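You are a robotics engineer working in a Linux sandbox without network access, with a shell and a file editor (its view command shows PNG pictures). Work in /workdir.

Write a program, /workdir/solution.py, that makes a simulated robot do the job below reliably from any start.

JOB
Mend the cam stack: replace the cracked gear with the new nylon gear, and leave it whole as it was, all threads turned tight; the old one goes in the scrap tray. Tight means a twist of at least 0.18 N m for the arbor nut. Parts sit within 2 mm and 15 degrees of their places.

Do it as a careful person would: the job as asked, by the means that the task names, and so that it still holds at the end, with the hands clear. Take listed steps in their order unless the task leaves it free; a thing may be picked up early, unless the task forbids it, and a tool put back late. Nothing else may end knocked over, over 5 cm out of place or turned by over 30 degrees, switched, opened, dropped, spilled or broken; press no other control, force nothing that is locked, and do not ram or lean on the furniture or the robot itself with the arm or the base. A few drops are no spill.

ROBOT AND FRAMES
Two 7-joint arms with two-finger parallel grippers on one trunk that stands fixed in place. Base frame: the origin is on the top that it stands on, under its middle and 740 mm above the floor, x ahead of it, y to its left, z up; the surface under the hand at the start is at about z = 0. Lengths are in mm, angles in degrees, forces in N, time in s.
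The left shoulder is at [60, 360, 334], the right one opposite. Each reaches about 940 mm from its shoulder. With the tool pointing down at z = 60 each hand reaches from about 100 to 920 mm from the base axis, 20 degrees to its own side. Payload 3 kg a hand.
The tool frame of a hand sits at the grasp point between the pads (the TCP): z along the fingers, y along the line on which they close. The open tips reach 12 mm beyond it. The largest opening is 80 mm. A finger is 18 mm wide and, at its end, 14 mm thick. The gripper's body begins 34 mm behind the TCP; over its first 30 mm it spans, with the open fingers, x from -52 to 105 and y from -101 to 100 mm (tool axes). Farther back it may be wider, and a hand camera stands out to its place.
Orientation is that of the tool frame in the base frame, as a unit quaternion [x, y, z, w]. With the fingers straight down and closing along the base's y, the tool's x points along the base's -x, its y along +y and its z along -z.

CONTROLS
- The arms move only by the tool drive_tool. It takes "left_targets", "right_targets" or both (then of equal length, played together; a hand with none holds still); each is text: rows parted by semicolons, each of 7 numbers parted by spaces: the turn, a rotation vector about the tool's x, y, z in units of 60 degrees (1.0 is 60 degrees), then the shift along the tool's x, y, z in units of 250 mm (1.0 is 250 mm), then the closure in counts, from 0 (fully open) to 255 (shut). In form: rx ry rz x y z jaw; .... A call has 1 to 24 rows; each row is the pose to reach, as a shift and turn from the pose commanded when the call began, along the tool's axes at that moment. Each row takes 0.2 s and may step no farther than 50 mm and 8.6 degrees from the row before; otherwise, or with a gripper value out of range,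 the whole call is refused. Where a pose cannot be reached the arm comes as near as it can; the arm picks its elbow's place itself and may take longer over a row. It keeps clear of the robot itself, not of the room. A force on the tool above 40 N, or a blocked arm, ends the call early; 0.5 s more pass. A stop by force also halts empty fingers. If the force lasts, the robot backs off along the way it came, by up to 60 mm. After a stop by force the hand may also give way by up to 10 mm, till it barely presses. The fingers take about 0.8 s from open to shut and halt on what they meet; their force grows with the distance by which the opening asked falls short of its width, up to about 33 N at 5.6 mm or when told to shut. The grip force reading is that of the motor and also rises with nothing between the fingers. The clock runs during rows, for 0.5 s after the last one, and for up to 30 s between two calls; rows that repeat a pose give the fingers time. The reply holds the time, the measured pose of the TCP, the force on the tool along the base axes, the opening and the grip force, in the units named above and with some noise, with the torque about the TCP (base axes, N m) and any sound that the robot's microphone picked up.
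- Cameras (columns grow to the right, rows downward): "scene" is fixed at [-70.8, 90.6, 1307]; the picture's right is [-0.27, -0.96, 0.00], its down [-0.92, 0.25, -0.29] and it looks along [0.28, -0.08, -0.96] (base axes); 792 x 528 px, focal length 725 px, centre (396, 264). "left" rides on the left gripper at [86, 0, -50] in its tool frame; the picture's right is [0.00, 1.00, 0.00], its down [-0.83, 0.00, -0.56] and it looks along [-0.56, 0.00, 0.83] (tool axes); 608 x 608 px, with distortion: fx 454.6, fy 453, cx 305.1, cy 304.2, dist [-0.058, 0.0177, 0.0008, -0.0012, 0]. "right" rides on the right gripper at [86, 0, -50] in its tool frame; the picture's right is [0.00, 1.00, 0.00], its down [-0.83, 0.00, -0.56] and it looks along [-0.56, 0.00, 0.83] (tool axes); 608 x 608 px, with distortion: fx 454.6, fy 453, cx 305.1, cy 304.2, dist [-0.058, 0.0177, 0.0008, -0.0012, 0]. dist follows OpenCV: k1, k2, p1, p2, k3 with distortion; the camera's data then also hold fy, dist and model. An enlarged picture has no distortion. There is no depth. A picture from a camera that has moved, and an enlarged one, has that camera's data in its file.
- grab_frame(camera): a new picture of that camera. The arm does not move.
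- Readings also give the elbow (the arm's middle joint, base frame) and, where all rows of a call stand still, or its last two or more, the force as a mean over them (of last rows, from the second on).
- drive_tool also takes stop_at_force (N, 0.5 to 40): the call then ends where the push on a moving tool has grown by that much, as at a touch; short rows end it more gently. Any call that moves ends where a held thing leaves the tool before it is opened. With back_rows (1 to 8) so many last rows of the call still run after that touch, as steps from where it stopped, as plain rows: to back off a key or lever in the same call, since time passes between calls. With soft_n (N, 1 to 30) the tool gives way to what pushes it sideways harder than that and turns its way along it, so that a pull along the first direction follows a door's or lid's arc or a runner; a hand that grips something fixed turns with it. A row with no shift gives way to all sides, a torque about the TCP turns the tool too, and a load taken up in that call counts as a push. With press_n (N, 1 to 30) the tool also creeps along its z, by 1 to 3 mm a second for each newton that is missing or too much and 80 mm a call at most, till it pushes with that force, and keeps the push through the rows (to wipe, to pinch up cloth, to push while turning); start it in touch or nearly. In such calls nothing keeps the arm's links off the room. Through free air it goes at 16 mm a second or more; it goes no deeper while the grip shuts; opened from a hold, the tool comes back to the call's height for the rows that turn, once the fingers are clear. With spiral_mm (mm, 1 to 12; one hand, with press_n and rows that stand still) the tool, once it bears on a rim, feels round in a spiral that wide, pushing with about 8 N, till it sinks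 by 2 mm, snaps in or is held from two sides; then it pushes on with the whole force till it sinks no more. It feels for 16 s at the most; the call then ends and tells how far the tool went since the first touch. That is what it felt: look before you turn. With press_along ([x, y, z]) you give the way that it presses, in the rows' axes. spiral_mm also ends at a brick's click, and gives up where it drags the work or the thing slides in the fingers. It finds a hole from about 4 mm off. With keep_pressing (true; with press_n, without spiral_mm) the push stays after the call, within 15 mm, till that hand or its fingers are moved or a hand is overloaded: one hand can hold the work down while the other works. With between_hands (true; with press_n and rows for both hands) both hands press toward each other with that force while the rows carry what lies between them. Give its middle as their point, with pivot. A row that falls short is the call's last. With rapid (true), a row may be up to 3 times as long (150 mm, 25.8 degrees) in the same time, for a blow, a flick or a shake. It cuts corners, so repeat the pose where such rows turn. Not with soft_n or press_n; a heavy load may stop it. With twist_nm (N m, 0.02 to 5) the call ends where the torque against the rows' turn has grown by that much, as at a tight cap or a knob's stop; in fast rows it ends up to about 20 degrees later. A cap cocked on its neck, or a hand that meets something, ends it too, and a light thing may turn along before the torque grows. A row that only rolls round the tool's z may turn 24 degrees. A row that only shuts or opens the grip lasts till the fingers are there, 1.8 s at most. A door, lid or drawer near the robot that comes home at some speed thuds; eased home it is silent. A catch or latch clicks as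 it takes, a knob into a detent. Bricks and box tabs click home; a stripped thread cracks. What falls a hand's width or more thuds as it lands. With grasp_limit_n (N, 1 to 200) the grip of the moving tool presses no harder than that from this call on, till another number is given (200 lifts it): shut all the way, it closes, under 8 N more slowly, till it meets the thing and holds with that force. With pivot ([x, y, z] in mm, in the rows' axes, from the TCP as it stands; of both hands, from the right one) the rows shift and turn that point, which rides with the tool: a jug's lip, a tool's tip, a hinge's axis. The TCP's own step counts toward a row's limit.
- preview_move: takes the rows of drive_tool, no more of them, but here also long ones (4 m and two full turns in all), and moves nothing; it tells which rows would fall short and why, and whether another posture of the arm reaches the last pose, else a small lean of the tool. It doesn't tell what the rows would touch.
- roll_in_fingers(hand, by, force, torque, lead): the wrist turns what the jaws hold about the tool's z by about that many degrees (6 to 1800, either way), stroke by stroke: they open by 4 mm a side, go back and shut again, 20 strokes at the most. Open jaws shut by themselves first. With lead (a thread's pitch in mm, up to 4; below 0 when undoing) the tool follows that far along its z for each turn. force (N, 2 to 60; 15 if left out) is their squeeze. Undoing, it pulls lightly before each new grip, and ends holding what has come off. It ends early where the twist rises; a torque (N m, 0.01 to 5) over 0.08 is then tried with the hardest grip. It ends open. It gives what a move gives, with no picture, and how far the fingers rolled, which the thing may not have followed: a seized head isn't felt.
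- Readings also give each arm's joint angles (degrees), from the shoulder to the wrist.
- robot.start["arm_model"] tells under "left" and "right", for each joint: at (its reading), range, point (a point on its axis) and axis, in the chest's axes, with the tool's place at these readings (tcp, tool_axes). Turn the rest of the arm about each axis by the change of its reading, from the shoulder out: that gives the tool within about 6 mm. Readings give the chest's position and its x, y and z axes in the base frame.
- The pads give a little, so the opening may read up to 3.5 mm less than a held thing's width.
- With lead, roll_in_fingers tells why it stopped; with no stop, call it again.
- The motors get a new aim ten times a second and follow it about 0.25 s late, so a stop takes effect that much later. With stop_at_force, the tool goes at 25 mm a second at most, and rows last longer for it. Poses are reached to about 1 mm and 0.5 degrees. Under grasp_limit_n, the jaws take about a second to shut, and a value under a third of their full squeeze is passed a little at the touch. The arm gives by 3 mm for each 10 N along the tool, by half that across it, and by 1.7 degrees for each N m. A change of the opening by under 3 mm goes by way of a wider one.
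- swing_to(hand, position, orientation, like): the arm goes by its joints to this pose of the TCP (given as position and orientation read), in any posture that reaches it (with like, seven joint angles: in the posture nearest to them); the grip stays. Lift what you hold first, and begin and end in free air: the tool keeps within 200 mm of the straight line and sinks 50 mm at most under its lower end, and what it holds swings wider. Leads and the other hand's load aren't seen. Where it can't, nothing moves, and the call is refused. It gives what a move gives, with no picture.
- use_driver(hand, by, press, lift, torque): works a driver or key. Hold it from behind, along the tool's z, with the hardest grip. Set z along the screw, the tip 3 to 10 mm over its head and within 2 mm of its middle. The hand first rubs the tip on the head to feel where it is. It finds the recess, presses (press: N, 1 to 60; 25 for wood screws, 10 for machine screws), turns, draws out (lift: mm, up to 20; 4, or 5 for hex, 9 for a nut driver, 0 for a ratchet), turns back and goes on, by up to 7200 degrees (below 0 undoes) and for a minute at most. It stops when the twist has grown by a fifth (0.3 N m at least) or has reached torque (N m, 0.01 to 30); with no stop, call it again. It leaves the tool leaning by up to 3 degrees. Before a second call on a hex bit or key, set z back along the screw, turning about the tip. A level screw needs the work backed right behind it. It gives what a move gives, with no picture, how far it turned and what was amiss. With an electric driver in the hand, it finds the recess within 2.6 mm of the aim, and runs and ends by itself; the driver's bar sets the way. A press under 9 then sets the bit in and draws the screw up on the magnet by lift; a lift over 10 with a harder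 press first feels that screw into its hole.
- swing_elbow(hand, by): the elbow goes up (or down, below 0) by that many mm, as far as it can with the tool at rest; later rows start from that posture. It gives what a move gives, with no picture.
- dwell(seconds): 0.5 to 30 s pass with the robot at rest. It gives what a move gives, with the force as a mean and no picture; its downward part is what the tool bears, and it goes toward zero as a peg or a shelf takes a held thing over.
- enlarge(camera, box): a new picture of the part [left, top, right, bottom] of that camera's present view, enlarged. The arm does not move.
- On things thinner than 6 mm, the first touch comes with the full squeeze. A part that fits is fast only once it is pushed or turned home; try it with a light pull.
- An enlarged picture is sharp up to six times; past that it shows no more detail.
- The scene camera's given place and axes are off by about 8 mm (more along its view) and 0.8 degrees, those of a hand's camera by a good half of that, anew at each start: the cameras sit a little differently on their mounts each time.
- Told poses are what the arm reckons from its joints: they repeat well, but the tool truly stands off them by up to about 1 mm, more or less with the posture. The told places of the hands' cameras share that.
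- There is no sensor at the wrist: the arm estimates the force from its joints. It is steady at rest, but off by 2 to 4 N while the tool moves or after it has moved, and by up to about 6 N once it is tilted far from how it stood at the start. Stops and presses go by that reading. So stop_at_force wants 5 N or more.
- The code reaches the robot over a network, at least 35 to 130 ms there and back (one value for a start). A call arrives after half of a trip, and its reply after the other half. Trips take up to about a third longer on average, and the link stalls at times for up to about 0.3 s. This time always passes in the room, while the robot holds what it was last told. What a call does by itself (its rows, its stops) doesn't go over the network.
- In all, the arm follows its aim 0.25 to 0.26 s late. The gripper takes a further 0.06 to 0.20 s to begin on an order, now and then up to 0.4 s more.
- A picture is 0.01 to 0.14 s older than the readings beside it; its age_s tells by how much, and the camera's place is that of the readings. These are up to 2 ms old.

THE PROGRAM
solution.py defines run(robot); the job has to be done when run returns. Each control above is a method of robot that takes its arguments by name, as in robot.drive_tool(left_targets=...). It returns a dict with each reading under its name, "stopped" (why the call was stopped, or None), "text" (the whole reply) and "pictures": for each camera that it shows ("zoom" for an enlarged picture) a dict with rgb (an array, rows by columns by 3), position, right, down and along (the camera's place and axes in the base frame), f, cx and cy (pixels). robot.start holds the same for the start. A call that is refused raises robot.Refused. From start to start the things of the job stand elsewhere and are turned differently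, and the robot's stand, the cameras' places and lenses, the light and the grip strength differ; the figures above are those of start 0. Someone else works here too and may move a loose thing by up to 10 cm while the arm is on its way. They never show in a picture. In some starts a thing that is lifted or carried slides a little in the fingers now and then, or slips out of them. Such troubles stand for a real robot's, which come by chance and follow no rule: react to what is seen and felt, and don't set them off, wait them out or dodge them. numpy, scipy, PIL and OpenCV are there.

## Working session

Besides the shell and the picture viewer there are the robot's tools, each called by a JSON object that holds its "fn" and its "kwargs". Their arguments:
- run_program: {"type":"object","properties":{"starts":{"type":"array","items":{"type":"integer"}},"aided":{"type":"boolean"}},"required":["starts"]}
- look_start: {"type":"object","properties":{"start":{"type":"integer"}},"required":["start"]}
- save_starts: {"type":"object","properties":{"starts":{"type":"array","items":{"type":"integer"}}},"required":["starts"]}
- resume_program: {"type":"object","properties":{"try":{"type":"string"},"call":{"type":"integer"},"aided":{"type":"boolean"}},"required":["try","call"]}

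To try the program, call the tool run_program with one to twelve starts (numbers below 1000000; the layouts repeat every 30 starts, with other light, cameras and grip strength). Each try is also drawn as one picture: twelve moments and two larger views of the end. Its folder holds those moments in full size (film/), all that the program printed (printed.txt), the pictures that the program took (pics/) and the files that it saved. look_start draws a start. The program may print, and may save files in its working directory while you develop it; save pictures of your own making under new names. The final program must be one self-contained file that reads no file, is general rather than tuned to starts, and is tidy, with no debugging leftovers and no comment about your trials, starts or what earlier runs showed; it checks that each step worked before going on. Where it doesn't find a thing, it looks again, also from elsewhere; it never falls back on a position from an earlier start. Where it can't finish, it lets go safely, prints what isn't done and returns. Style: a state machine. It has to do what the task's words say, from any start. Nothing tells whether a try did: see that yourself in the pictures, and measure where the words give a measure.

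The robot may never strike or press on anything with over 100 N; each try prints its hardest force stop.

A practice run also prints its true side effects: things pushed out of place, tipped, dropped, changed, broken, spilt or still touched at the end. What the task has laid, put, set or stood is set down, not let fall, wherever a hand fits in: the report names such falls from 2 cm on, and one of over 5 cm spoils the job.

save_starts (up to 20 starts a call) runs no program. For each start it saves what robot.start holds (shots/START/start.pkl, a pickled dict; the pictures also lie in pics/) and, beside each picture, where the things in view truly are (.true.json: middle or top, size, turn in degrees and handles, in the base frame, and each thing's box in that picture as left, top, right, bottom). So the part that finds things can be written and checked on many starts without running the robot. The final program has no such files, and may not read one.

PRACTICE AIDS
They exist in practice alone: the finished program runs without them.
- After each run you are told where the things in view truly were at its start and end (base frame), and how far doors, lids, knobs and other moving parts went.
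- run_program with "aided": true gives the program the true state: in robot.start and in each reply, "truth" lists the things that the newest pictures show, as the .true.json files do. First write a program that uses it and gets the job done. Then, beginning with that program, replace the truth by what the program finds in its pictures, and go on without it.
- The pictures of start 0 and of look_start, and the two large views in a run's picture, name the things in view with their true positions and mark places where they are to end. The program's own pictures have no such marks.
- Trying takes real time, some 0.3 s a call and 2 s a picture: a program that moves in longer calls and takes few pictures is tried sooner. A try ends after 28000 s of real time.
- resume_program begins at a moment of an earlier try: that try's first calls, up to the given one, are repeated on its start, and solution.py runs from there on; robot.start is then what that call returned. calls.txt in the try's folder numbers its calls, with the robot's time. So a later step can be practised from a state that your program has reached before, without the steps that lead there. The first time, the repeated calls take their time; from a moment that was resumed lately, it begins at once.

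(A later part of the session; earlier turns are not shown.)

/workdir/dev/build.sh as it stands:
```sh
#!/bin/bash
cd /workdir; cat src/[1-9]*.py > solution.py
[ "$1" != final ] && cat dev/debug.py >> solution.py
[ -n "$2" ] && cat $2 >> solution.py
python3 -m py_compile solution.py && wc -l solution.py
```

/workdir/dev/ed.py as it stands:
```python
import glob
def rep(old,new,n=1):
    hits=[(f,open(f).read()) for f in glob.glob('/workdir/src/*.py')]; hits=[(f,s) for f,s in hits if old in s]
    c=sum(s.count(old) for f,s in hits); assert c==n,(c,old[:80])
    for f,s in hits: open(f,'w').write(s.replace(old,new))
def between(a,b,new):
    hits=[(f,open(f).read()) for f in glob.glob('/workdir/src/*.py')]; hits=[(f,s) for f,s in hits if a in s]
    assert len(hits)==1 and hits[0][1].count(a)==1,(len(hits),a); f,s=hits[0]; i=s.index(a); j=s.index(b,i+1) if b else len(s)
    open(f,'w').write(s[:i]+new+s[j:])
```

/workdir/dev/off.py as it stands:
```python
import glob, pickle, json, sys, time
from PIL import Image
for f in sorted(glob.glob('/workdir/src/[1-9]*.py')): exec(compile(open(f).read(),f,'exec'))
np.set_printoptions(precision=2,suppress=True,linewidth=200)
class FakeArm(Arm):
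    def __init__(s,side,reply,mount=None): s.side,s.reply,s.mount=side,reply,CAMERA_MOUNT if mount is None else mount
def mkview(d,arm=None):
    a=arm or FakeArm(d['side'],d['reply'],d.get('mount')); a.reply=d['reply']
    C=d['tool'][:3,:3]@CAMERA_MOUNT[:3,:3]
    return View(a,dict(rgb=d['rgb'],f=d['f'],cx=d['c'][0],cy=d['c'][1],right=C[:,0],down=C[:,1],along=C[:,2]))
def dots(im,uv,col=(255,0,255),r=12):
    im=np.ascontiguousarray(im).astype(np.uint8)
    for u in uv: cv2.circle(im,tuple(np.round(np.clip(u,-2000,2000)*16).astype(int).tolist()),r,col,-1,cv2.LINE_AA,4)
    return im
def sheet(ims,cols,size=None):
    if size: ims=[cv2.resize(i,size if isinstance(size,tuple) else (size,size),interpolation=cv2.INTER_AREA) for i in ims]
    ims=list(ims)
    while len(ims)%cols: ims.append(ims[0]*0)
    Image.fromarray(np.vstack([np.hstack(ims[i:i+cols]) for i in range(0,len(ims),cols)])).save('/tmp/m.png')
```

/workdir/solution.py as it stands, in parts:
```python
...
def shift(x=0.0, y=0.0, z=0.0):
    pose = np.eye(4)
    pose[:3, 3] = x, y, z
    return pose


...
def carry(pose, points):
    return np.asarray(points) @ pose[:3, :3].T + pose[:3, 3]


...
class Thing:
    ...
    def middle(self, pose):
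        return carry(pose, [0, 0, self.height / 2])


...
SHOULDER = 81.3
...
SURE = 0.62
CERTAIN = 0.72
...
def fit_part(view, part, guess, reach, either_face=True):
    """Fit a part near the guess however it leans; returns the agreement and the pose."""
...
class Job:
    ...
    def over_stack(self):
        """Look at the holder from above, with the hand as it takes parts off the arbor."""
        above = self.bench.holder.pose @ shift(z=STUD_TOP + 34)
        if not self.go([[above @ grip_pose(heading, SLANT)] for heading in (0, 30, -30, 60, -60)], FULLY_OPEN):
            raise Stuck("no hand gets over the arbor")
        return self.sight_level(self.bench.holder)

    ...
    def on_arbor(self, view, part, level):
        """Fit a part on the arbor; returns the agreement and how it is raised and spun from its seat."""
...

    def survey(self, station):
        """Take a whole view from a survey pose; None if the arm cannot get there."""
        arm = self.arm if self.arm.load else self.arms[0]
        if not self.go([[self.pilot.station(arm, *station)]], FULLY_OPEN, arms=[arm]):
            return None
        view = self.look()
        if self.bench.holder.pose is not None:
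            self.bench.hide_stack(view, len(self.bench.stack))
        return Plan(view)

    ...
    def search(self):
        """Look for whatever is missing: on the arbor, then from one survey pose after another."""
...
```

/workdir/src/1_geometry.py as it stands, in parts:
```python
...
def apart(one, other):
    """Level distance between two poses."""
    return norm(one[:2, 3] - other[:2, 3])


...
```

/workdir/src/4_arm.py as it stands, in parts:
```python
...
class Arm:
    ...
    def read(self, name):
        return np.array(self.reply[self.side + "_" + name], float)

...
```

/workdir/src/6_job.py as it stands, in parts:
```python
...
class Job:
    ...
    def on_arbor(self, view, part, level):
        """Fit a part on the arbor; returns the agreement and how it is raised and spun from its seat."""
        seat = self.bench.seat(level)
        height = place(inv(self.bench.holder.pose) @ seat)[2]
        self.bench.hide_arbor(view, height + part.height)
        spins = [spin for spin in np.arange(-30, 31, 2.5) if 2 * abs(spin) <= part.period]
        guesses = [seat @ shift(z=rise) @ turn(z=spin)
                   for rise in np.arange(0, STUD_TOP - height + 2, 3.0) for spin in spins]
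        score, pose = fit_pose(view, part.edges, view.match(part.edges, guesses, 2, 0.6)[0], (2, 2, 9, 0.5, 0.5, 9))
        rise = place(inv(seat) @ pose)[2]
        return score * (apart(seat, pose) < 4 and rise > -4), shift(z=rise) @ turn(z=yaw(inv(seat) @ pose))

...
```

```bash
cd /workdir; grep -c "def squeeze" solution.py; grep -E "fit_part nylon gear 0\.(4[5-9]|5|6[0-5])|on_arbor (nylon|cracked) gear 0\.(5|6|7[0-2])|on_arbor arbor nut 0\.[567]" runs/0{19,23,24,29}*/log.txt | cut -c1-140
```

```text
1
runs/019_start1/log.txt:  v25 on_arbor cracked gear 0.72 rise 1.22 (0.3 0.3 23.2 y0.1 t0.0)
runs/019_start1/log.txt:  v32 fit_part nylon gear 0.51 (271.9 -148.8 47.0 y35.7 t0.2) 0.5s
runs/019_start1/log.txt:  v67 on_arbor arbor nut 0.78 rise 7.90 (0.1 0.4 91.9 y-0.0 t0.0)
runs/019_start11/log.txt:  v10 on_arbor arbor nut 0.78 rise 1.22 (0.3 0.1 85.2 y-0.0 t0.0)
runs/019_start11/log.txt:  v32 fit_part nylon gear 0.60 (236.1 -121.4 46.9 y135.4 t0.4) 0.5s
runs/019_start11/log.txt:  v63 on_arbor arbor nut 0.79 rise 7.59 (0.0 0.1 91.6 y-0.0 t0.0)
runs/019_start7/log.txt:  v25 on_arbor cracked gear 0.72 rise 1.32 (0.2 0.2 23.3 y-0.0 t0.1)
runs/019_start8/log.txt:  v25 on_arbor cracked gear 0.70 rise 1.48 (0.2 0.2 23.5 y0.1 t0.0)
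runs/019_start8/log.txt:  v69 on_arbor arbor nut 0.76 rise 8.70 (0.2 0.3 92.7 y-0.0 t0.0)
runs/023_start30/log.txt:  v55 on_arbor cracked gear 0.71 rise 0.98 (0.2 0.3 23.0 y0.0 t0.0)
runs/023_start33/log.txt:  v25 on_arbor cracked gear 0.72 rise 1.57 (0.2 0.1 23.6 y-0.0 t0.1)
runs/023_start33/log.txt:  v32 fit_part nylon gear 0.54 (170.3 -96.1 46.8 y-149.1 t0.1) 0.5s
runs/023_start34/log.txt:  v34 on_arbor cracked gear 0.69 rise 1.18 (0.2 0.2 23.2 y0.0 t0.1)
runs/023_start35/log.txt:  v33 on_arbor cracked gear 0.72 rise 0.43 (0.1 0.3 22.4 y0.1 t0.1)
runs/023_start38/log.txt:  v44 fit_part nylon gear 0.64 (391.8 210.0 46.3 y-15.5 t0.1) 0.4s
runs/023_start39/log.txt:  v31 on_arbor cracked gear 0.71 rise 0.74 (0.2 0.1 22.7 y0.1 t0.0)
runs/023_start39/log.txt:  v45 fit_part nylon gear 0.64 (320.9 84.7 46.4 y150.7 t0.1) 0.5s
runs/023_start42/log.txt:  v27 on_arbor cracked gear 0.56 rise 58.63 (-1.1 0.9 80.6 y-3.7 t0.1)
runs/023_start43/log.txt:  v25 on_arbor cracked gear 0.70 rise 1.59 (0.2 0.1 23.6 y0.1 t0.0)
runs/023_start43/log.txt:  v36 fit_part nylon gear 0.60 (220.2 -69.3 46.2 y55.8 t0.2) 0.4s
runs/023_start43/log.txt:  v41 fit_part nylon gear 0.62 (264.9 21.6 59.3 y3.5 t28.7) 0.4s
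runs/024_start31/log.txt:  v34 on_arbor cracked gear 0.72 rise 1.56 (0.2 0.2 23.6 y0.1 t0.1)
runs/024_start33/log.txt:  v34 on_arbor cracked gear 0.70 rise 1.57 (0.2 0.1 23.6 y0.2 t0.0)
runs/024_start33/log.txt:  v42 fit_part nylon gear 0.55 (170.6 -95.7 47.0 y-149.4 t0.3) 0.5s
runs/024_start35/log.txt:  v10 on_arbor arbor nut 0.77 rise 0.95 (0.0 0.4 85.0 y-0.0 t0.0)
runs/024_start35/log.txt:  v55 fit_part nylon gear 0.64 (417.6 230.9 46.4 y100.0 t0.2) 0.5s
runs/024_start42/log.txt:  v25 on_arbor cracked gear 0.71 rise 1.18 (0.2 0.2 23.2 y0.1 t0.1)
runs/029_start31/log.txt:  v32 fit_part nylon gear 0.54 (272.7 -148.6 45.8 y35.0 t0.6) 0.5s
runs/029_start60/log.txt:  v34 on_arbor cracked gear 0.71 rise 0.65 (0.2 0.3 22.7 y0.0 t0.1)
runs/029_start60/log.txt:  v40 fit_part nylon gear 0.61 (369.6 26.5 46.0 y-164.4 t0.1) 0.5s
runs/029_start62/log.txt:  v25 on_arbor cracked gear 0.71 rise 1.04 (0.3 -0.1 23.0 y-0.3 t0.1)
runs/029_start63/log.txt:  v25 on_arbor cracked gear 0.71 rise 1.12 (0.2 0.2 23.1 y0.1 t0.0)
runs/029_start63/log.txt:  v32 fit_part nylon gear 0.64 (170.7 -95.6 45.4 y-149.1 t0.4) 0.5s
runs/029_start64/log.txt:  v10 on_arbor arbor nut 0.79 rise 1.03 (0.4 0.2 85.0 y-0.0 t0.0)
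runs/029_start64/log.txt:  v32 fit_part nylon gear 0.60 (169.4 -105.6 46.2 y-55.1 t0.2) 0.5s
runs/029_start70/log.txt:  v10 on_arbor arbor nut 0.78 rise 8.28 (2.3 -0.1 92.3 y0.0 t0.0)
runs/029_start70/log.txt:  v31 fit_part nylon gear 0.65 (290.6 -69.2 46.0 y-42.4 t0.1) 0.5s
runs/029_start71/log.txt:  v48 fit_part nylon gear 0.59 (235.2 -53.2 46.0 y133.7 t0.1) 0.4s
runs/029_start73/log.txt:  v33 fit_part nylon gear 0.59 (220.0 -69.0 46.3 y56.1 t0.1) 0.5s
```

```bash
cd /workdir; grep -hE "on_arbor arbor nut 0\.[5-9]" runs/0{19,23,24,29}*/log.txt | awk '{print $5,$7,$8,$9}' | sort -k2 -n | awk '{printf "%s | ",$0}'; python3 dev/show.py 3 600 029_70:10 029_64:10 029_71:10
```

```text
0.85 -0.43 (-0.2 0.4 | 0.89 -0.43 (0.2 0.3 | 0.90 -0.29 (0.2 0.1 | 0.86 -0.27 (0.2 0.3 | 0.88 -0.22 (0.1 0.2 | 0.89 -0.18 (0.2 0.2 | 0.86 -0.17 (0.4 0.3 | 0.87 -0.17 (0.2 0.4 | 0.84 -0.16 (0.1 0.4 | 0.85 -0.13 (0.1 0.1 | 0.86 -0.08 (0.2 0.4 | 0.85 -0.05 (-0.1 0.4 | 0.88 0.04 (0.1 0.1 | 0.88 0.04 (0.2 0.2 | 0.82 0.09 (0.3 0.4 | 0.86 0.14 (0.3 0.3 | 0.90 0.17 (0.2 -0.1 | 0.84 0.19 (0.1 0.2 | 0.85 0.22 (0.2 0.2 | 0.81 0.26 (0.1 0.2 | 0.87 0.31 (0.4 0.2 | 0.84 0.35 (0.4 0.2 | 0.85 0.36 (0.1 0.1 | 0.83 0.56 (0.3 0.2 | 0.85 0.60 (0.2 -0.3 | 0.87 0.60 (0.3 0.2 | 0.83 0.63 (0.3 0.3 | 0.84 0.80 (0.4 0.3 | 0.77 0.95 (0.0 0.4 | 0.79 1.03 (0.4 0.2 | 0.78 1.22 (0.3 0.1 | 0.82 1.24 (0.3 0.2 | 0.81 1.28 (0.3 0.2 | 0.84 1.29 (0.3 0.3 | 0.80 1.34 (0.4 0.3 | 0.85 1.65 (0.2 0.2 | 0.86 1.82 (0.4 0.3 | 0.85 1.83 (0.2 0.3 | 0.86 1.84 (0.1 0.3 | 0.86 1.85 (0.5 0.3 | 0.80 1.95 (0.5 -0.0 | 0.88 2.07 (0.6 0.3 | 0.87 2.12 (0.2 0.3 | 0.87 2.13 (0.3 0.2 | 0.87 2.24 (0.4 0.5 | 0.87 2.34 (0.4 0.0 | 0.87 2.50 (0.4 0.1 | 0.87 2.57 (0.5 0.4 | 0.87 3.31 (0.5 -0.3 | 0.85 3.33 (0.6 -0.4 | 0.88 3.47 (0.8 0.0 | 0.86 7.45 (-0.1 0.5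 | 0.82 7.55 (0.2 0.4 | 0.79 7.59 (0.0 0.1 | 0.88 7.72 (0.2 0.3 | 0.85 7.75 (0.2 0.2 | 0.83 7.81 (0.2 0.1 | 0.88 7.82 (0.1 0.2 | 0.87 7.83 (0.3 0.3 | 0.87 7.86 (0.2 0.2 | 0.86 7.88 (0.1 0.3 | 0.78 7.90 (0.1 0.4 | 0.90 7.93 (0.3 0.1 | 0.85 7.97 (0.3 -0.2 | 0.85 7.98 (0.3 0.4 | 0.87 7.99 (0.4 0.2 | 0.82 8.02 (1.8 -0.7 | 0.81 8.14 (0.1 -0.3 | 0.78 8.28 (2.3 -0.1 | 0.80 8.33 (0.7 0.5 | 0.81 8.43 (2.2 0.5 | 0.76 8.70 (0.2 0.3 | 0.81 8.88 (0.4 -0.6 | 0.81 9.07 (0.2 0.2 | 0.82 9.69 (0.5 0.0 | 0.83 9.72 (0.4 0.1 | 
```

View /tmp/m.png

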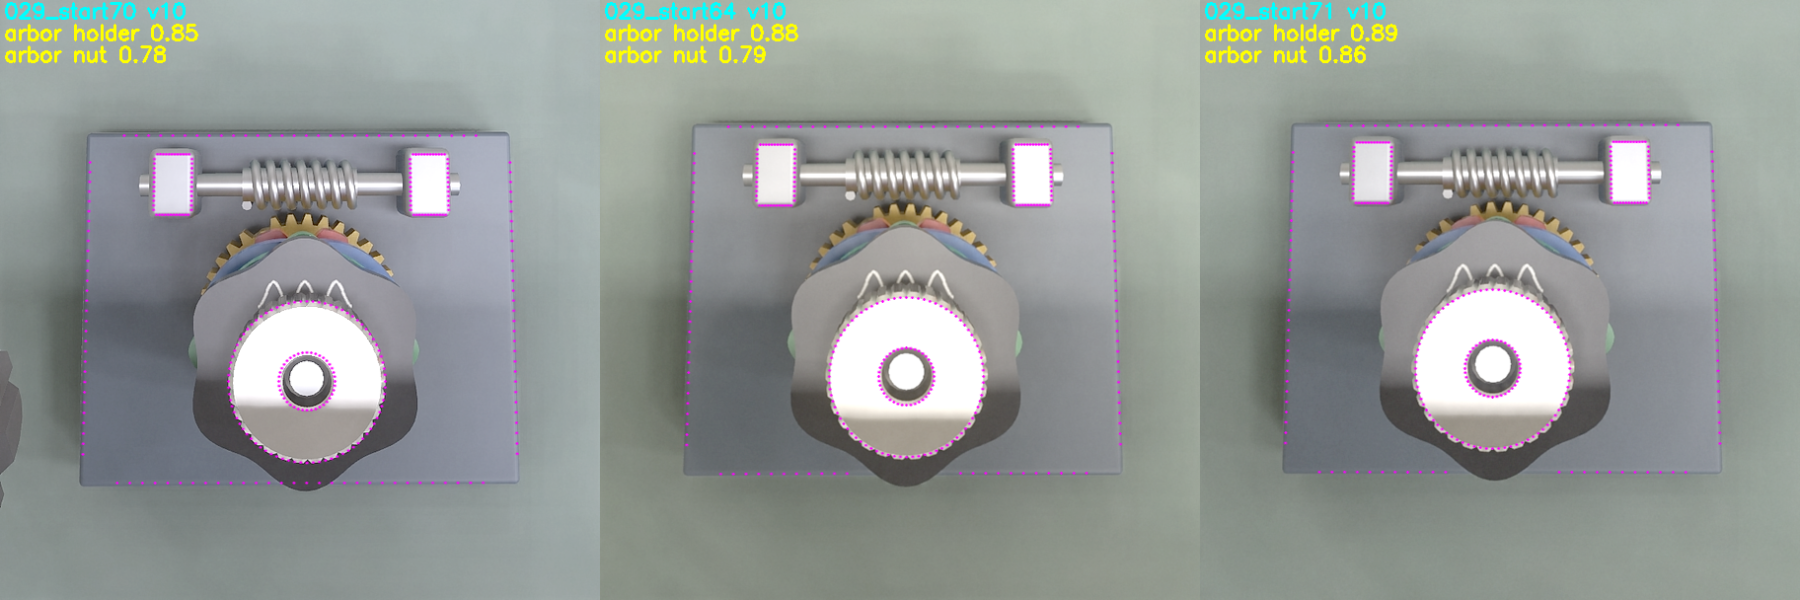

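```bash
cd /workdir; python3 - <<'E'
exec(open('/workdir/dev/ed.py').read())
rep('apart(seat, pose) < 4 and rise > -4','apart(seat, pose) < 6 and rise > -4')
E
dev/build.sh
```

```text
1818 solution.py
```

{"fn": "run_program", "kwargs": {"starts": [73,60,61,66,67,68,69,72], "aided": false}}

```text
start 73: the program ran to its end; ended at 1109 s after 481 calls; force stops 0; side effects: none; picture: runs/030_start73/film.png
truly, at the start (base frame, mm): nylon gear middle [220.0, -69.0, 20.0], turned -34.0 degrees; pattern cam middle [320.0, 70.0, 56.0], turned -90.0 degrees; pattern cam middle [320.0, 70.0, 67.0], turned -90.0 degrees; pattern cam middle [320.0, 70.0, 78.0], turned -90.0 degrees; pattern cam middle [320.0, 70.0, 89.0], turned -90.0 degrees; arbor nut middle [320.0, 70.0, 102.0], turned -90.0 degrees; cracked gear middle [320.0, 70.0, 42.0], turned -90.0 degrees; cams scrap top [342.0, -121.0, 15.0], turned -161.0 degrees; cam stack leaflet middle [612.0, 69.0, 133.0], turned -90.0 degrees; cam arbor holder middle [320.0, 70.0, 59.0], turned -90.0 degrees; cam stack job board middle [345.0, 70.0, 6.0], turned -90.0 degrees
truly, at the end (base frame, mm): nylon gear middle [320.0, 70.0, 42.0], turned -90.0 degrees; pattern cam middle [319.0, 69.0, 56.0], turned -91.0 degrees; pattern cam middle [319.0, 69.0, 67.0], turned -91.0 degrees; pattern cam middle [319.0, 69.0, 78.0], turned -91.0 degrees; pattern cam middle [319.0, 69.0, 89.0], turned -91.0 degrees; arbor nut middle [319.0, 69.0, 102.0], turned -162.0 degrees; cracked gear middle [340.0, -119.0, 24.0], turned -105.0 degrees; cams scrap top [342.0, -121.0, 15.0], turned -161.0 degrees
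Setback: the blue cam slipped out of the fingers
Setback: the nylon gear is not where it was
Done: the stack stands on the nylon gear, its nut is tight, and the cracked gear is in the tray.
cpu 94

start 60: the program ran to its end; ended at 1211 s after 524 calls; force stops 0; side effects: none; picture: runs/030_start60/film.png
truly, at the start (base frame, mm): nylon gear middle [370.0, 26.0, 20.0], turned 106.0 degrees; pattern cam middle [270.0, 20.0, 56.0], turned -90.0 degrees; pattern cam middle [270.0, 20.0, 67.0], turned -90.0 degrees; pattern cam middle [270.0, 20.0, 78.0], turned -90.0 degrees; pattern cam middle [270.0, 20.0, 89.0], turned -90.0 degrees; arbor nut middle [270.0, 20.0, 102.0], turned -90.0 degrees; cracked gear middle [270.0, 20.0, 42.0], turned -90.0 degrees; cams scrap top [345.0, -155.0, 15.0], turned -90.0 degrees; cam stack leaflet middle [565.0, 20.0, 133.0], turned -90.0 degrees; scrap tray middle [345.0, -155.0, 20.0], turned -90.0 degrees
truly, at the end (base frame, mm): nylon gear middle [269.0, 19.0, 42.0], turned -91.0 degrees; pattern cam middle [269.0, 19.0, 56.0], turned -90.0 degrees; pattern cam middle [269.0, 19.0, 67.0], turned -91.0 degrees; pattern cam middle [269.0, 19.0, 78.0], turned -91.0 degrees; pattern cam middle [269.0, 19.0, 89.0], turned -91.0 degrees; arbor nut middle [269.0, 19.0, 102.0], turned 0.0 degrees; cracked gear middle [344.0, -155.0, 24.0], turned -90.0 degrees; cams scrap top [345.0, -156.0, 15.0], turned -90.0 degrees
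Setback: the arbor nut slipped out of the fingers
Setback: the green cam is not where it was
Setback: the arbor nut slipped out of the fingers
Done: the stack stands on the nylon gear, its nut is tight, and the cracked gear is in the tray.
cpu 101

start 61: the program ran to its end; ended at 1057 s after 448 calls; force stops 0; side effects: none; picture: runs/030_start61/film.png
truly, at the start (base frame, mm): nylon gear middle [273.0, -148.0, 20.0], turned -54.0 degrees; pattern cam middle [320.0, 70.0, 56.0], turned -90.0 degrees; pattern cam middle [320.0, 70.0, 67.0], turned -90.0 degrees; pattern cam middle [320.0, 70.0, 78.0], turned -90.0 degrees; pattern cam middle [320.0, 70.0, 89.0], turned -90.0 degrees; arbor nut middle [320.0, 70.0, 102.0], turned -90.0 degrees; cracked gear middle [320.0, 70.0, 42.0], turned -90.0 degrees; cams scrap top [395.0, -105.0, 15.0], turned -90.0 degrees; cam stack leaflet middle [619.0, 5.0, 133.0], turned -90.0 degrees; cam arbor holder middle [320.0, 70.0, 59.0], turned -90.0 degrees; cam stack job board middle [345.0, 70.0, 6.0], turned -90.0 degrees; scrap tray middle [395.0, -105.0, 20.0], turned -90.0 degrees
truly, at the end (base frame, mm): nylon gear middle [320.0, 70.0, 42.0], turned -90.0 degrees; pattern cam middle [320.0, 69.0, 56.0], turned -90.0 degrees; pattern cam middle [320.0, 70.0, 67.0], turned -91.0 degrees; pattern cam middle [319.0, 70.0, 78.0], turned -91.0 degrees; pattern cam middle [319.0, 70.0, 89.0], turned -91.0 degrees; arbor nut middle [320.0, 70.0, 102.0], turned -160.0 degrees; cracked gear middle [395.0, -106.0, 24.0], turned -75.0 degrees; cams scrap top [395.0, -105.0, 15.0], turned -90.0 degrees
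Done: the stack stands on the nylon gear, its nut is tight, and the cracked gear is in the tray.
cpu 73

start 66: the program ran to its end; ended at 1075 s after 461 calls; force stops 0; side effects: none; picture: runs/030_start66/film.png
truly, at the start (base frame, mm): nylon gear middle [274.0, -202.0, 20.0], turned -139.0 degrees; pattern cam middle [320.0, 20.0, 56.0], turned -90.0 degrees; pattern cam middle [320.0, 20.0, 67.0], turned -90.0 degrees; pattern cam middle [320.0, 20.0, 78.0], turned -90.0 degrees; pattern cam middle [320.0, 20.0, 89.0], turned -90.0 degrees; arbor nut middle [320.0, 20.0, 102.0], turned -90.0 degrees; cracked gear middle [320.0, 20.0, 42.0], turned -90.0 degrees; cams scrap top [395.0, -155.0, 15.0], turned -90.0 degrees; cam stack leaflet middle [614.0, 29.0, 133.0], turned -90.0 degrees; scrap tray middle [395.0, -155.0, 20.0], turned -90.0 degrees
truly, at the end (base frame, mm): nylon gear middle [320.0, 19.0, 42.0], turned -91.0 degrees; pattern cam middle [320.0, 20.0, 56.0], turned -91.0 degrees; pattern cam middle [320.0, 20.0, 67.0], turned -91.0 degrees; pattern cam middle [319.0, 20.0, 78.0], turned -91.0 degrees; pattern cam middle [319.0, 20.0, 89.0], turned -91.0 degrees; arbor nut middle [319.0, 20.0, 102.0], turned -163.0 degrees; cracked gear middle [395.0, -153.0, 24.0], turned -105.0 degrees; cams scrap top [395.0, -155.0, 15.0], turned -90.0 degrees
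Setback: the nylon gear is not where it was
Done: the stack stands on the nylon gear, its nut is tight, and the cracked gear is in the tray.
cpu 81

start 67: the program ran to its end; ended at 1120 s after 470 calls; force stops 0; side effects: none; picture: runs/030_start67/film.png
truly, at the start (base frame, mm): nylon gear middle [196.0, -30.0, 20.0], turned 21.0 degrees; pattern cam middle [320.0, 70.0, 56.0], turned -90.0 degrees; pattern cam middle [320.0, 70.0, 67.0], turned -90.0 degrees; pattern cam middle [320.0, 70.0, 78.0], turned -90.0 degrees; pattern cam middle [320.0, 70.0, 89.0], turned -90.0 degrees; arbor nut middle [320.0, 70.0, 102.0], turned -90.0 degrees; cracked gear middle [320.0, 70.0, 42.0], turned -90.0 degrees; cams scrap top [356.0, -105.0, 15.0], turned -56.0 degrees; cam stack leaflet middle [617.0, 63.0, 133.0], turned -90.0 degrees; scrap tray middle [356.0, -105.0, 20.0], turned -56.0 degrees; cam arbor holder middle [320.0, 70.0, 59.0], turned -90.0 degrees; cam stack job board middle [345.0, 70.0, 6.0], turned -90.0 degrees
truly, at the end (base frame, mm): nylon gear middle [320.0, 69.0, 42.0], turned -90.0 degrees; pattern cam middle [320.0, 69.0, 56.0], turned -90.0 degrees; pattern cam middle [320.0, 69.0, 67.0], turned -91.0 degrees; pattern cam middle [320.0, 69.0, 78.0], turned -91.0 degrees; pattern cam middle [320.0, 69.0, 89.0], turned -91.0 degrees; arbor nut middle [320.0, 70.0, 102.0], turned -132.0 degrees; cracked gear middle [355.0, -104.0, 24.0], turned -90.0 degrees; cams scrap top [356.0, -105.0, 15.0], turned -56.0 degrees
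Setback: the arbor nut slipped out of the fingers
Done: the stack stands on the nylon gear, its nut is tight, and the cracked gear is in the tray.
cpu 88

start 68: the program ran to its end; ended at 1027 s after 426 calls; force stops 0; side effects: none; picture: runs/030_start68/film.png
truly, at the start (base frame, mm): nylon gear middle [149.0, -39.0, 20.0], turned 48.0 degrees; pattern cam middle [270.0, 120.0, 56.0], turned -90.0 degrees; pattern cam middle [270.0, 120.0, 67.0], turned -90.0 degrees; pattern cam middle [270.0, 120.0, 78.0], turned -90.0 degrees; pattern cam middle [270.0, 120.0, 89.0], turned -90.0 degrees; arbor nut middle [270.0, 120.0, 102.0], turned -90.0 degrees; cracked gear middle [270.0, 120.0, 42.0], turned -90.0 degrees; cams scrap top [277.0, -74.0, 15.0], turned -33.0 degrees; cam stack leaflet middle [570.0, 140.0, 133.0], turned -89.0 degrees; scrap tray middle [277.0, -74.0, 20.0], turned -33.0 degrees
truly, at the end (base frame, mm): nylon gear middle [269.0, 120.0, 42.0], turned -90.0 degrees; pattern cam middle [270.0, 120.0, 56.0], turned -90.0 degrees; pattern cam middle [269.0, 120.0, 67.0], turned -90.0 degrees; pattern cam middle [269.0, 120.0, 78.0], turned -91.0 degrees; pattern cam middle [269.0, 119.0, 89.0], turned -91.0 degrees; arbor nut middle [269.0, 120.0, 102.0], turned 129.0 degrees; cracked gear middle [275.0, -74.0, 24.0], turned -90.0 degrees; cams scrap top [277.0, -74.0, 15.0], turned -33.0 degrees
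Done: the stack stands on the nylon gear, its nut is tight, and the cracked gear is in the tray.
cpu 71

start 69: the program ran to its end; ended at 1165 s after 511 calls; force stops 0; side effects: none; picture: runs/030_start69/film.png
truly, at the start (base frame, mm): nylon gear middle [146.0, -244.0, 20.0], turned 84.0 degrees; pattern cam middle [270.0, -30.0, 56.0], turned -90.0 degrees; pattern cam middle [270.0, -30.0, 67.0], turned -90.0 degrees; pattern cam middle [270.0, -30.0, 78.0], turned -90.0 degrees; pattern cam middle [270.0, -30.0, 89.0], turned -90.0 degrees; arbor nut middle [270.0, -30.0, 102.0], turned -90.0 degrees; cracked gear middle [270.0, -30.0, 42.0], turned -90.0 degrees; cams scrap top [299.0, -208.0, 15.0], turned -125.0 degrees; cam stack leaflet middle [565.0, -30.0, 133.0], turned -90.0 degrees; cam stack job board middle [295.0, -30.0, 6.0], turned -90.0 degrees; cam arbor holder middle [270.0, -30.0, 59.0], turned -90.0 degrees; scrap tray middle [299.0, -208.0, 20.0], turned -125.0 degrees
truly, at the end (base frame, mm): nylon gear middle [269.0, -30.0, 42.0], turned -91.0 degrees; pattern cam middle [269.0, -30.0, 56.0], turned -91.0 degrees; pattern cam middle [269.0, -30.0, 67.0], turned -91.0 degrees; pattern cam middle [269.0, -30.0, 78.0], turned -91.0 degrees; pattern cam middle [269.0, -30.0, 89.0], turned -91.0 degrees; arbor nut middle [269.0, -30.0, 102.0], turned 106.0 degrees; cracked gear middle [300.0, -207.0, 24.0], turned -180.0 degrees; cams scrap top [299.0, -208.0, 15.0], turned -125.0 degrees
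Setback: the fingers did not get hold of the blue cam
Setback: the blue cam is not where it was
Done: the stack stands on the nylon gear, its nut is tight, and the cracked gear is in the tray.
cpu 91

start 72: the program ran to its end; ended at 1077 s after 463 calls; force stops 0; side effects: none; picture: runs/030_start72/film.png
truly, at the start (base frame, mm): nylon gear middle [151.0, -103.0, 20.0], turned 91.0 degrees; pattern cam middle [270.0, 70.0, 56.0], turned -90.0 degrees; pattern cam middle [270.0, 70.0, 67.0], turned -90.0 degrees; pattern cam middle [270.0, 70.0, 78.0], turned -90.0 degrees; pattern cam middle [270.0, 70.0, 89.0], turned -90.0 degrees; arbor nut middle [270.0, 70.0, 102.0], turned -90.0 degrees; cracked gear middle [270.0, 70.0, 42.0], turned -90.0 degrees; cams scrap top [345.0, -105.0, 15.0], turned -90.0 degrees; cam stack leaflet middle [565.0, 78.0, 133.0], turned -91.0 degrees; cam stack job board middle [295.0, 70.0, 6.0], turned -90.0 degrees; cam arbor holder middle [270.0, 70.0, 59.0], turned -90.0 degrees
truly, at the end (base frame, mm): nylon gear middle [271.0, 69.0, 42.0], turned -90.0 degrees; pattern cam middle [271.0, 69.0, 56.0], turned -91.0 degrees; pattern cam middle [271.0, 69.0, 67.0], turned -91.0 degrees; pattern cam middle [271.0, 69.0, 78.0], turned -91.0 degrees; pattern cam middle [271.0, 69.0, 89.0], turned -91.0 degrees; arbor nut middle [271.0, 69.0, 102.0], turned 90.0 degrees; cracked gear middle [347.0, -103.0, 24.0], turned -106.0 degrees; cams scrap top [345.0, -105.0, 15.0], turned -90.0 degrees
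Setback: the black cam is not where it was
Done: the stack stands on the nylon gear, its nut is tight, and the cracked gear is in the tray.
cpu 90
```

View /workdir/runs/030_start60/film.png

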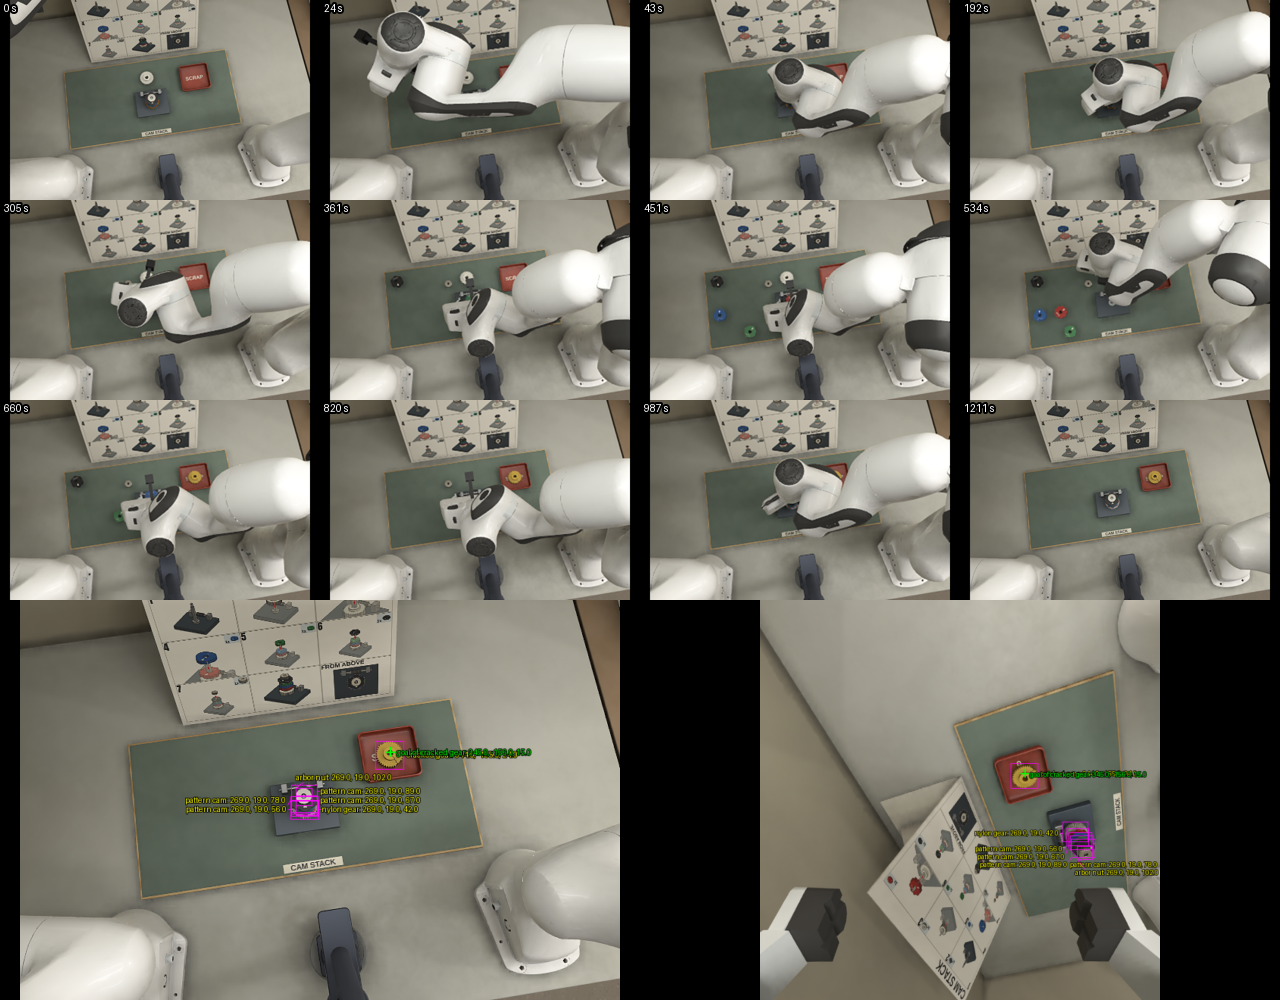

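```bash
cd /workdir; grep -l leant runs/030*/log.txt; dev/build.sh final; python3 - <<'E'
import ast,re
src=open('/workdir/solution.py').read(); t=ast.parse(src)
names=[n.name for n in ast.walk(t) if isinstance(n,(ast.FunctionDef,ast.ClassDef))]+[x.id for n in t.body if isinstance(n,ast.Assign) for x in n.targets if isinstance(x,ast.Name)]
print('unused:',[n for n in set(names) if len(re.findall(r'\b'+n+r'\b',src))<2])
attrs={n.attr for n in ast.walk(t) if isinstance(n,ast.Attribute) and isinstance(n.ctx,ast.Store)}-{n.attr for n in ast.walk(t) if isinstance(n,ast.Attribute) and isinstance(n.ctx,ast.Load)}
print('unread attrs:',attrs)
for f in ast.walk(t):
    if isinstance(f,ast.FunctionDef):
        st={n.id for n in ast.walk(f) if isinstance(n,ast.Name) and isinstance(n.ctx,ast.Store)}|{a.arg for a in f.args.args}
        ld={n.id for n in ast.walk(f) if isinstance(n,ast.Name) and isinstance(n.ctx,ast.Load)}
        if st-ld-{'_','self'}: print(f.name,st-ld)
print([l for l in src.split('\n') if re.search(r'truth|open\(|pickle|debug|TEST',l)], sum(len(l)>120 for l in src.split('\n')))
E
sed -n '/    def choose/,/    def appraise/p' solution.py
```

```text
1750 solution.py
unused: []
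unread attrs: set()
[] 0
    def choose(self):
        """Pick the next step from where the parts are."""
        bench, load, level = self.bench, self.arm.load, len(self.bench.stack)
        if bench.missing():
            return State.SEARCH
        if load is bench.old_gear:
            return State.SCRAP
        if load and tilt(self.arm.hold) < 90:
            return State.TURN_OVER
        if load:
            due = level == self.placed and load is self.wanted[level]
            return State.MOUNT if due and self.mountable() else State.PARK
        return State.CLEAR_AWAY if bench.strays() else State.PROCEED

    def clear_away(self):
        """Pick up a part that has fallen onto the holder or into the tray, if a hand gets at it yet."""
        return State.CHOOSE if any(self.pick_up(part) for part in self.bench.strays()) else State.PROCEED

    def proceed(self):
        """With empty hands, take the stack further down or further up."""
        level = len(self.bench.stack)
        if level > self.placed:
            return State.APPRAISE
        return State.INSPECT if level == len(self.wanted) and self.bench.is_scrapped() else State.FETCH

    def search(self):
        """Look for whatever is missing: on the arbor, then from one survey pose after another."""
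        bench = self.bench
        parts = [thing for thing in bench.missing() if isinstance(thing, Part) and not self.arm.load]
        for part in parts if bench.holder.pose is not None and bench.nut not in bench.stack else []:
            view = self.over_stack()
            score, perched = fit_part(view, part, bench.holder.pose @ shift(z=SHOULDER + 5), 20)
            if self.on_arbor(view, part, len(bench.stack))[0] > SURE:
                bench.stack.append(part)
            elif score > CERTAIN and carry(inv(bench.holder.pose), part.middle(perched))[2] > SHOULDER + 2:
                part.pose = perched
        for station in 2 * (STATIONS + FURTHER_STATIONS):
            plan = self.survey(station) if bench.missing() else None
            for thing in bench.missing() if plan else []:
                self.spot(plan, thing)
        if bench.missing():
            raise Stuck("the %s is nowhere to be seen" % bench.missing()[0].name)
        for part in parts:
            if part in bench.loose() and self.over(part):
                self.sight_part(part)
        return State.CHOOSE

    def appraise(self):
```

```bash
cd /workdir; cat > /tmp/e5.py <<'E'
exec(open('/workdir/dev/ed.py').read())
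between('''        for part in parts if bench.holder.pose is not None and''','''        for station in 2 * (''','''        if bench.holder.pose is not None and bench.nut not in bench.stack:
            for part in parts:
                self.spot_on_arbor(part)
''')
rep('''    def survey(self, station):''','''    def spot_on_arbor(self, part):
        """Try to find a lost part on the arbor: slid back onto it, or perched on the stud."""
        bench, view = self.bench, self.over_stack()
        score, perched = fit_part(view, part, bench.holder.pose @ shift(z=SHOULDER + 5), 20)
        if self.on_arbor(view, part, len(bench.stack))[0] > SURE:
            bench.stack.append(part)
        elif score > CERTAIN and carry(inv(bench.holder.pose), part.middle(perched))[2] > SHOULDER + 2:
            part.pose = perched

    def survey(self, station):''')
E
python3 /tmp/e5.py; dev/build.sh final; md5sum solution.py; tail -22 solution.py
```

```text
1755 solution.py
81387eb27a90d0f73b771dde43b1a012  solution.py
        return State.END


# Where a state of the wind-down leads if it fails.
LAST_RESORTS = {State.GIVE_UP: State.UNLOAD, State.UNLOAD: State.RETIRE, State.RETIRE: State.REPORT}


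def run(robot):
    job, state, steps, setbacks = Job(robot), State.START, 0, 0
    while state is not State.END:
        steps += 1
        try:
            if steps == MOST_STEPS:
                raise Stuck("the job makes no headway")
            state = getattr(job, state.value)()
        except (Setback, robot.Refused) as trouble:
            print("Setback: %s" % trouble)
            setbacks += 1
            state = LAST_RESORTS.get(state, State.RECOVER if setbacks < MOST_SETBACKS else State.GIVE_UP)
        except Stuck as trouble:
            print("Cannot go on: %s" % trouble)
            state = LAST_RESORTS.get(state, State.GIVE_UP)
```

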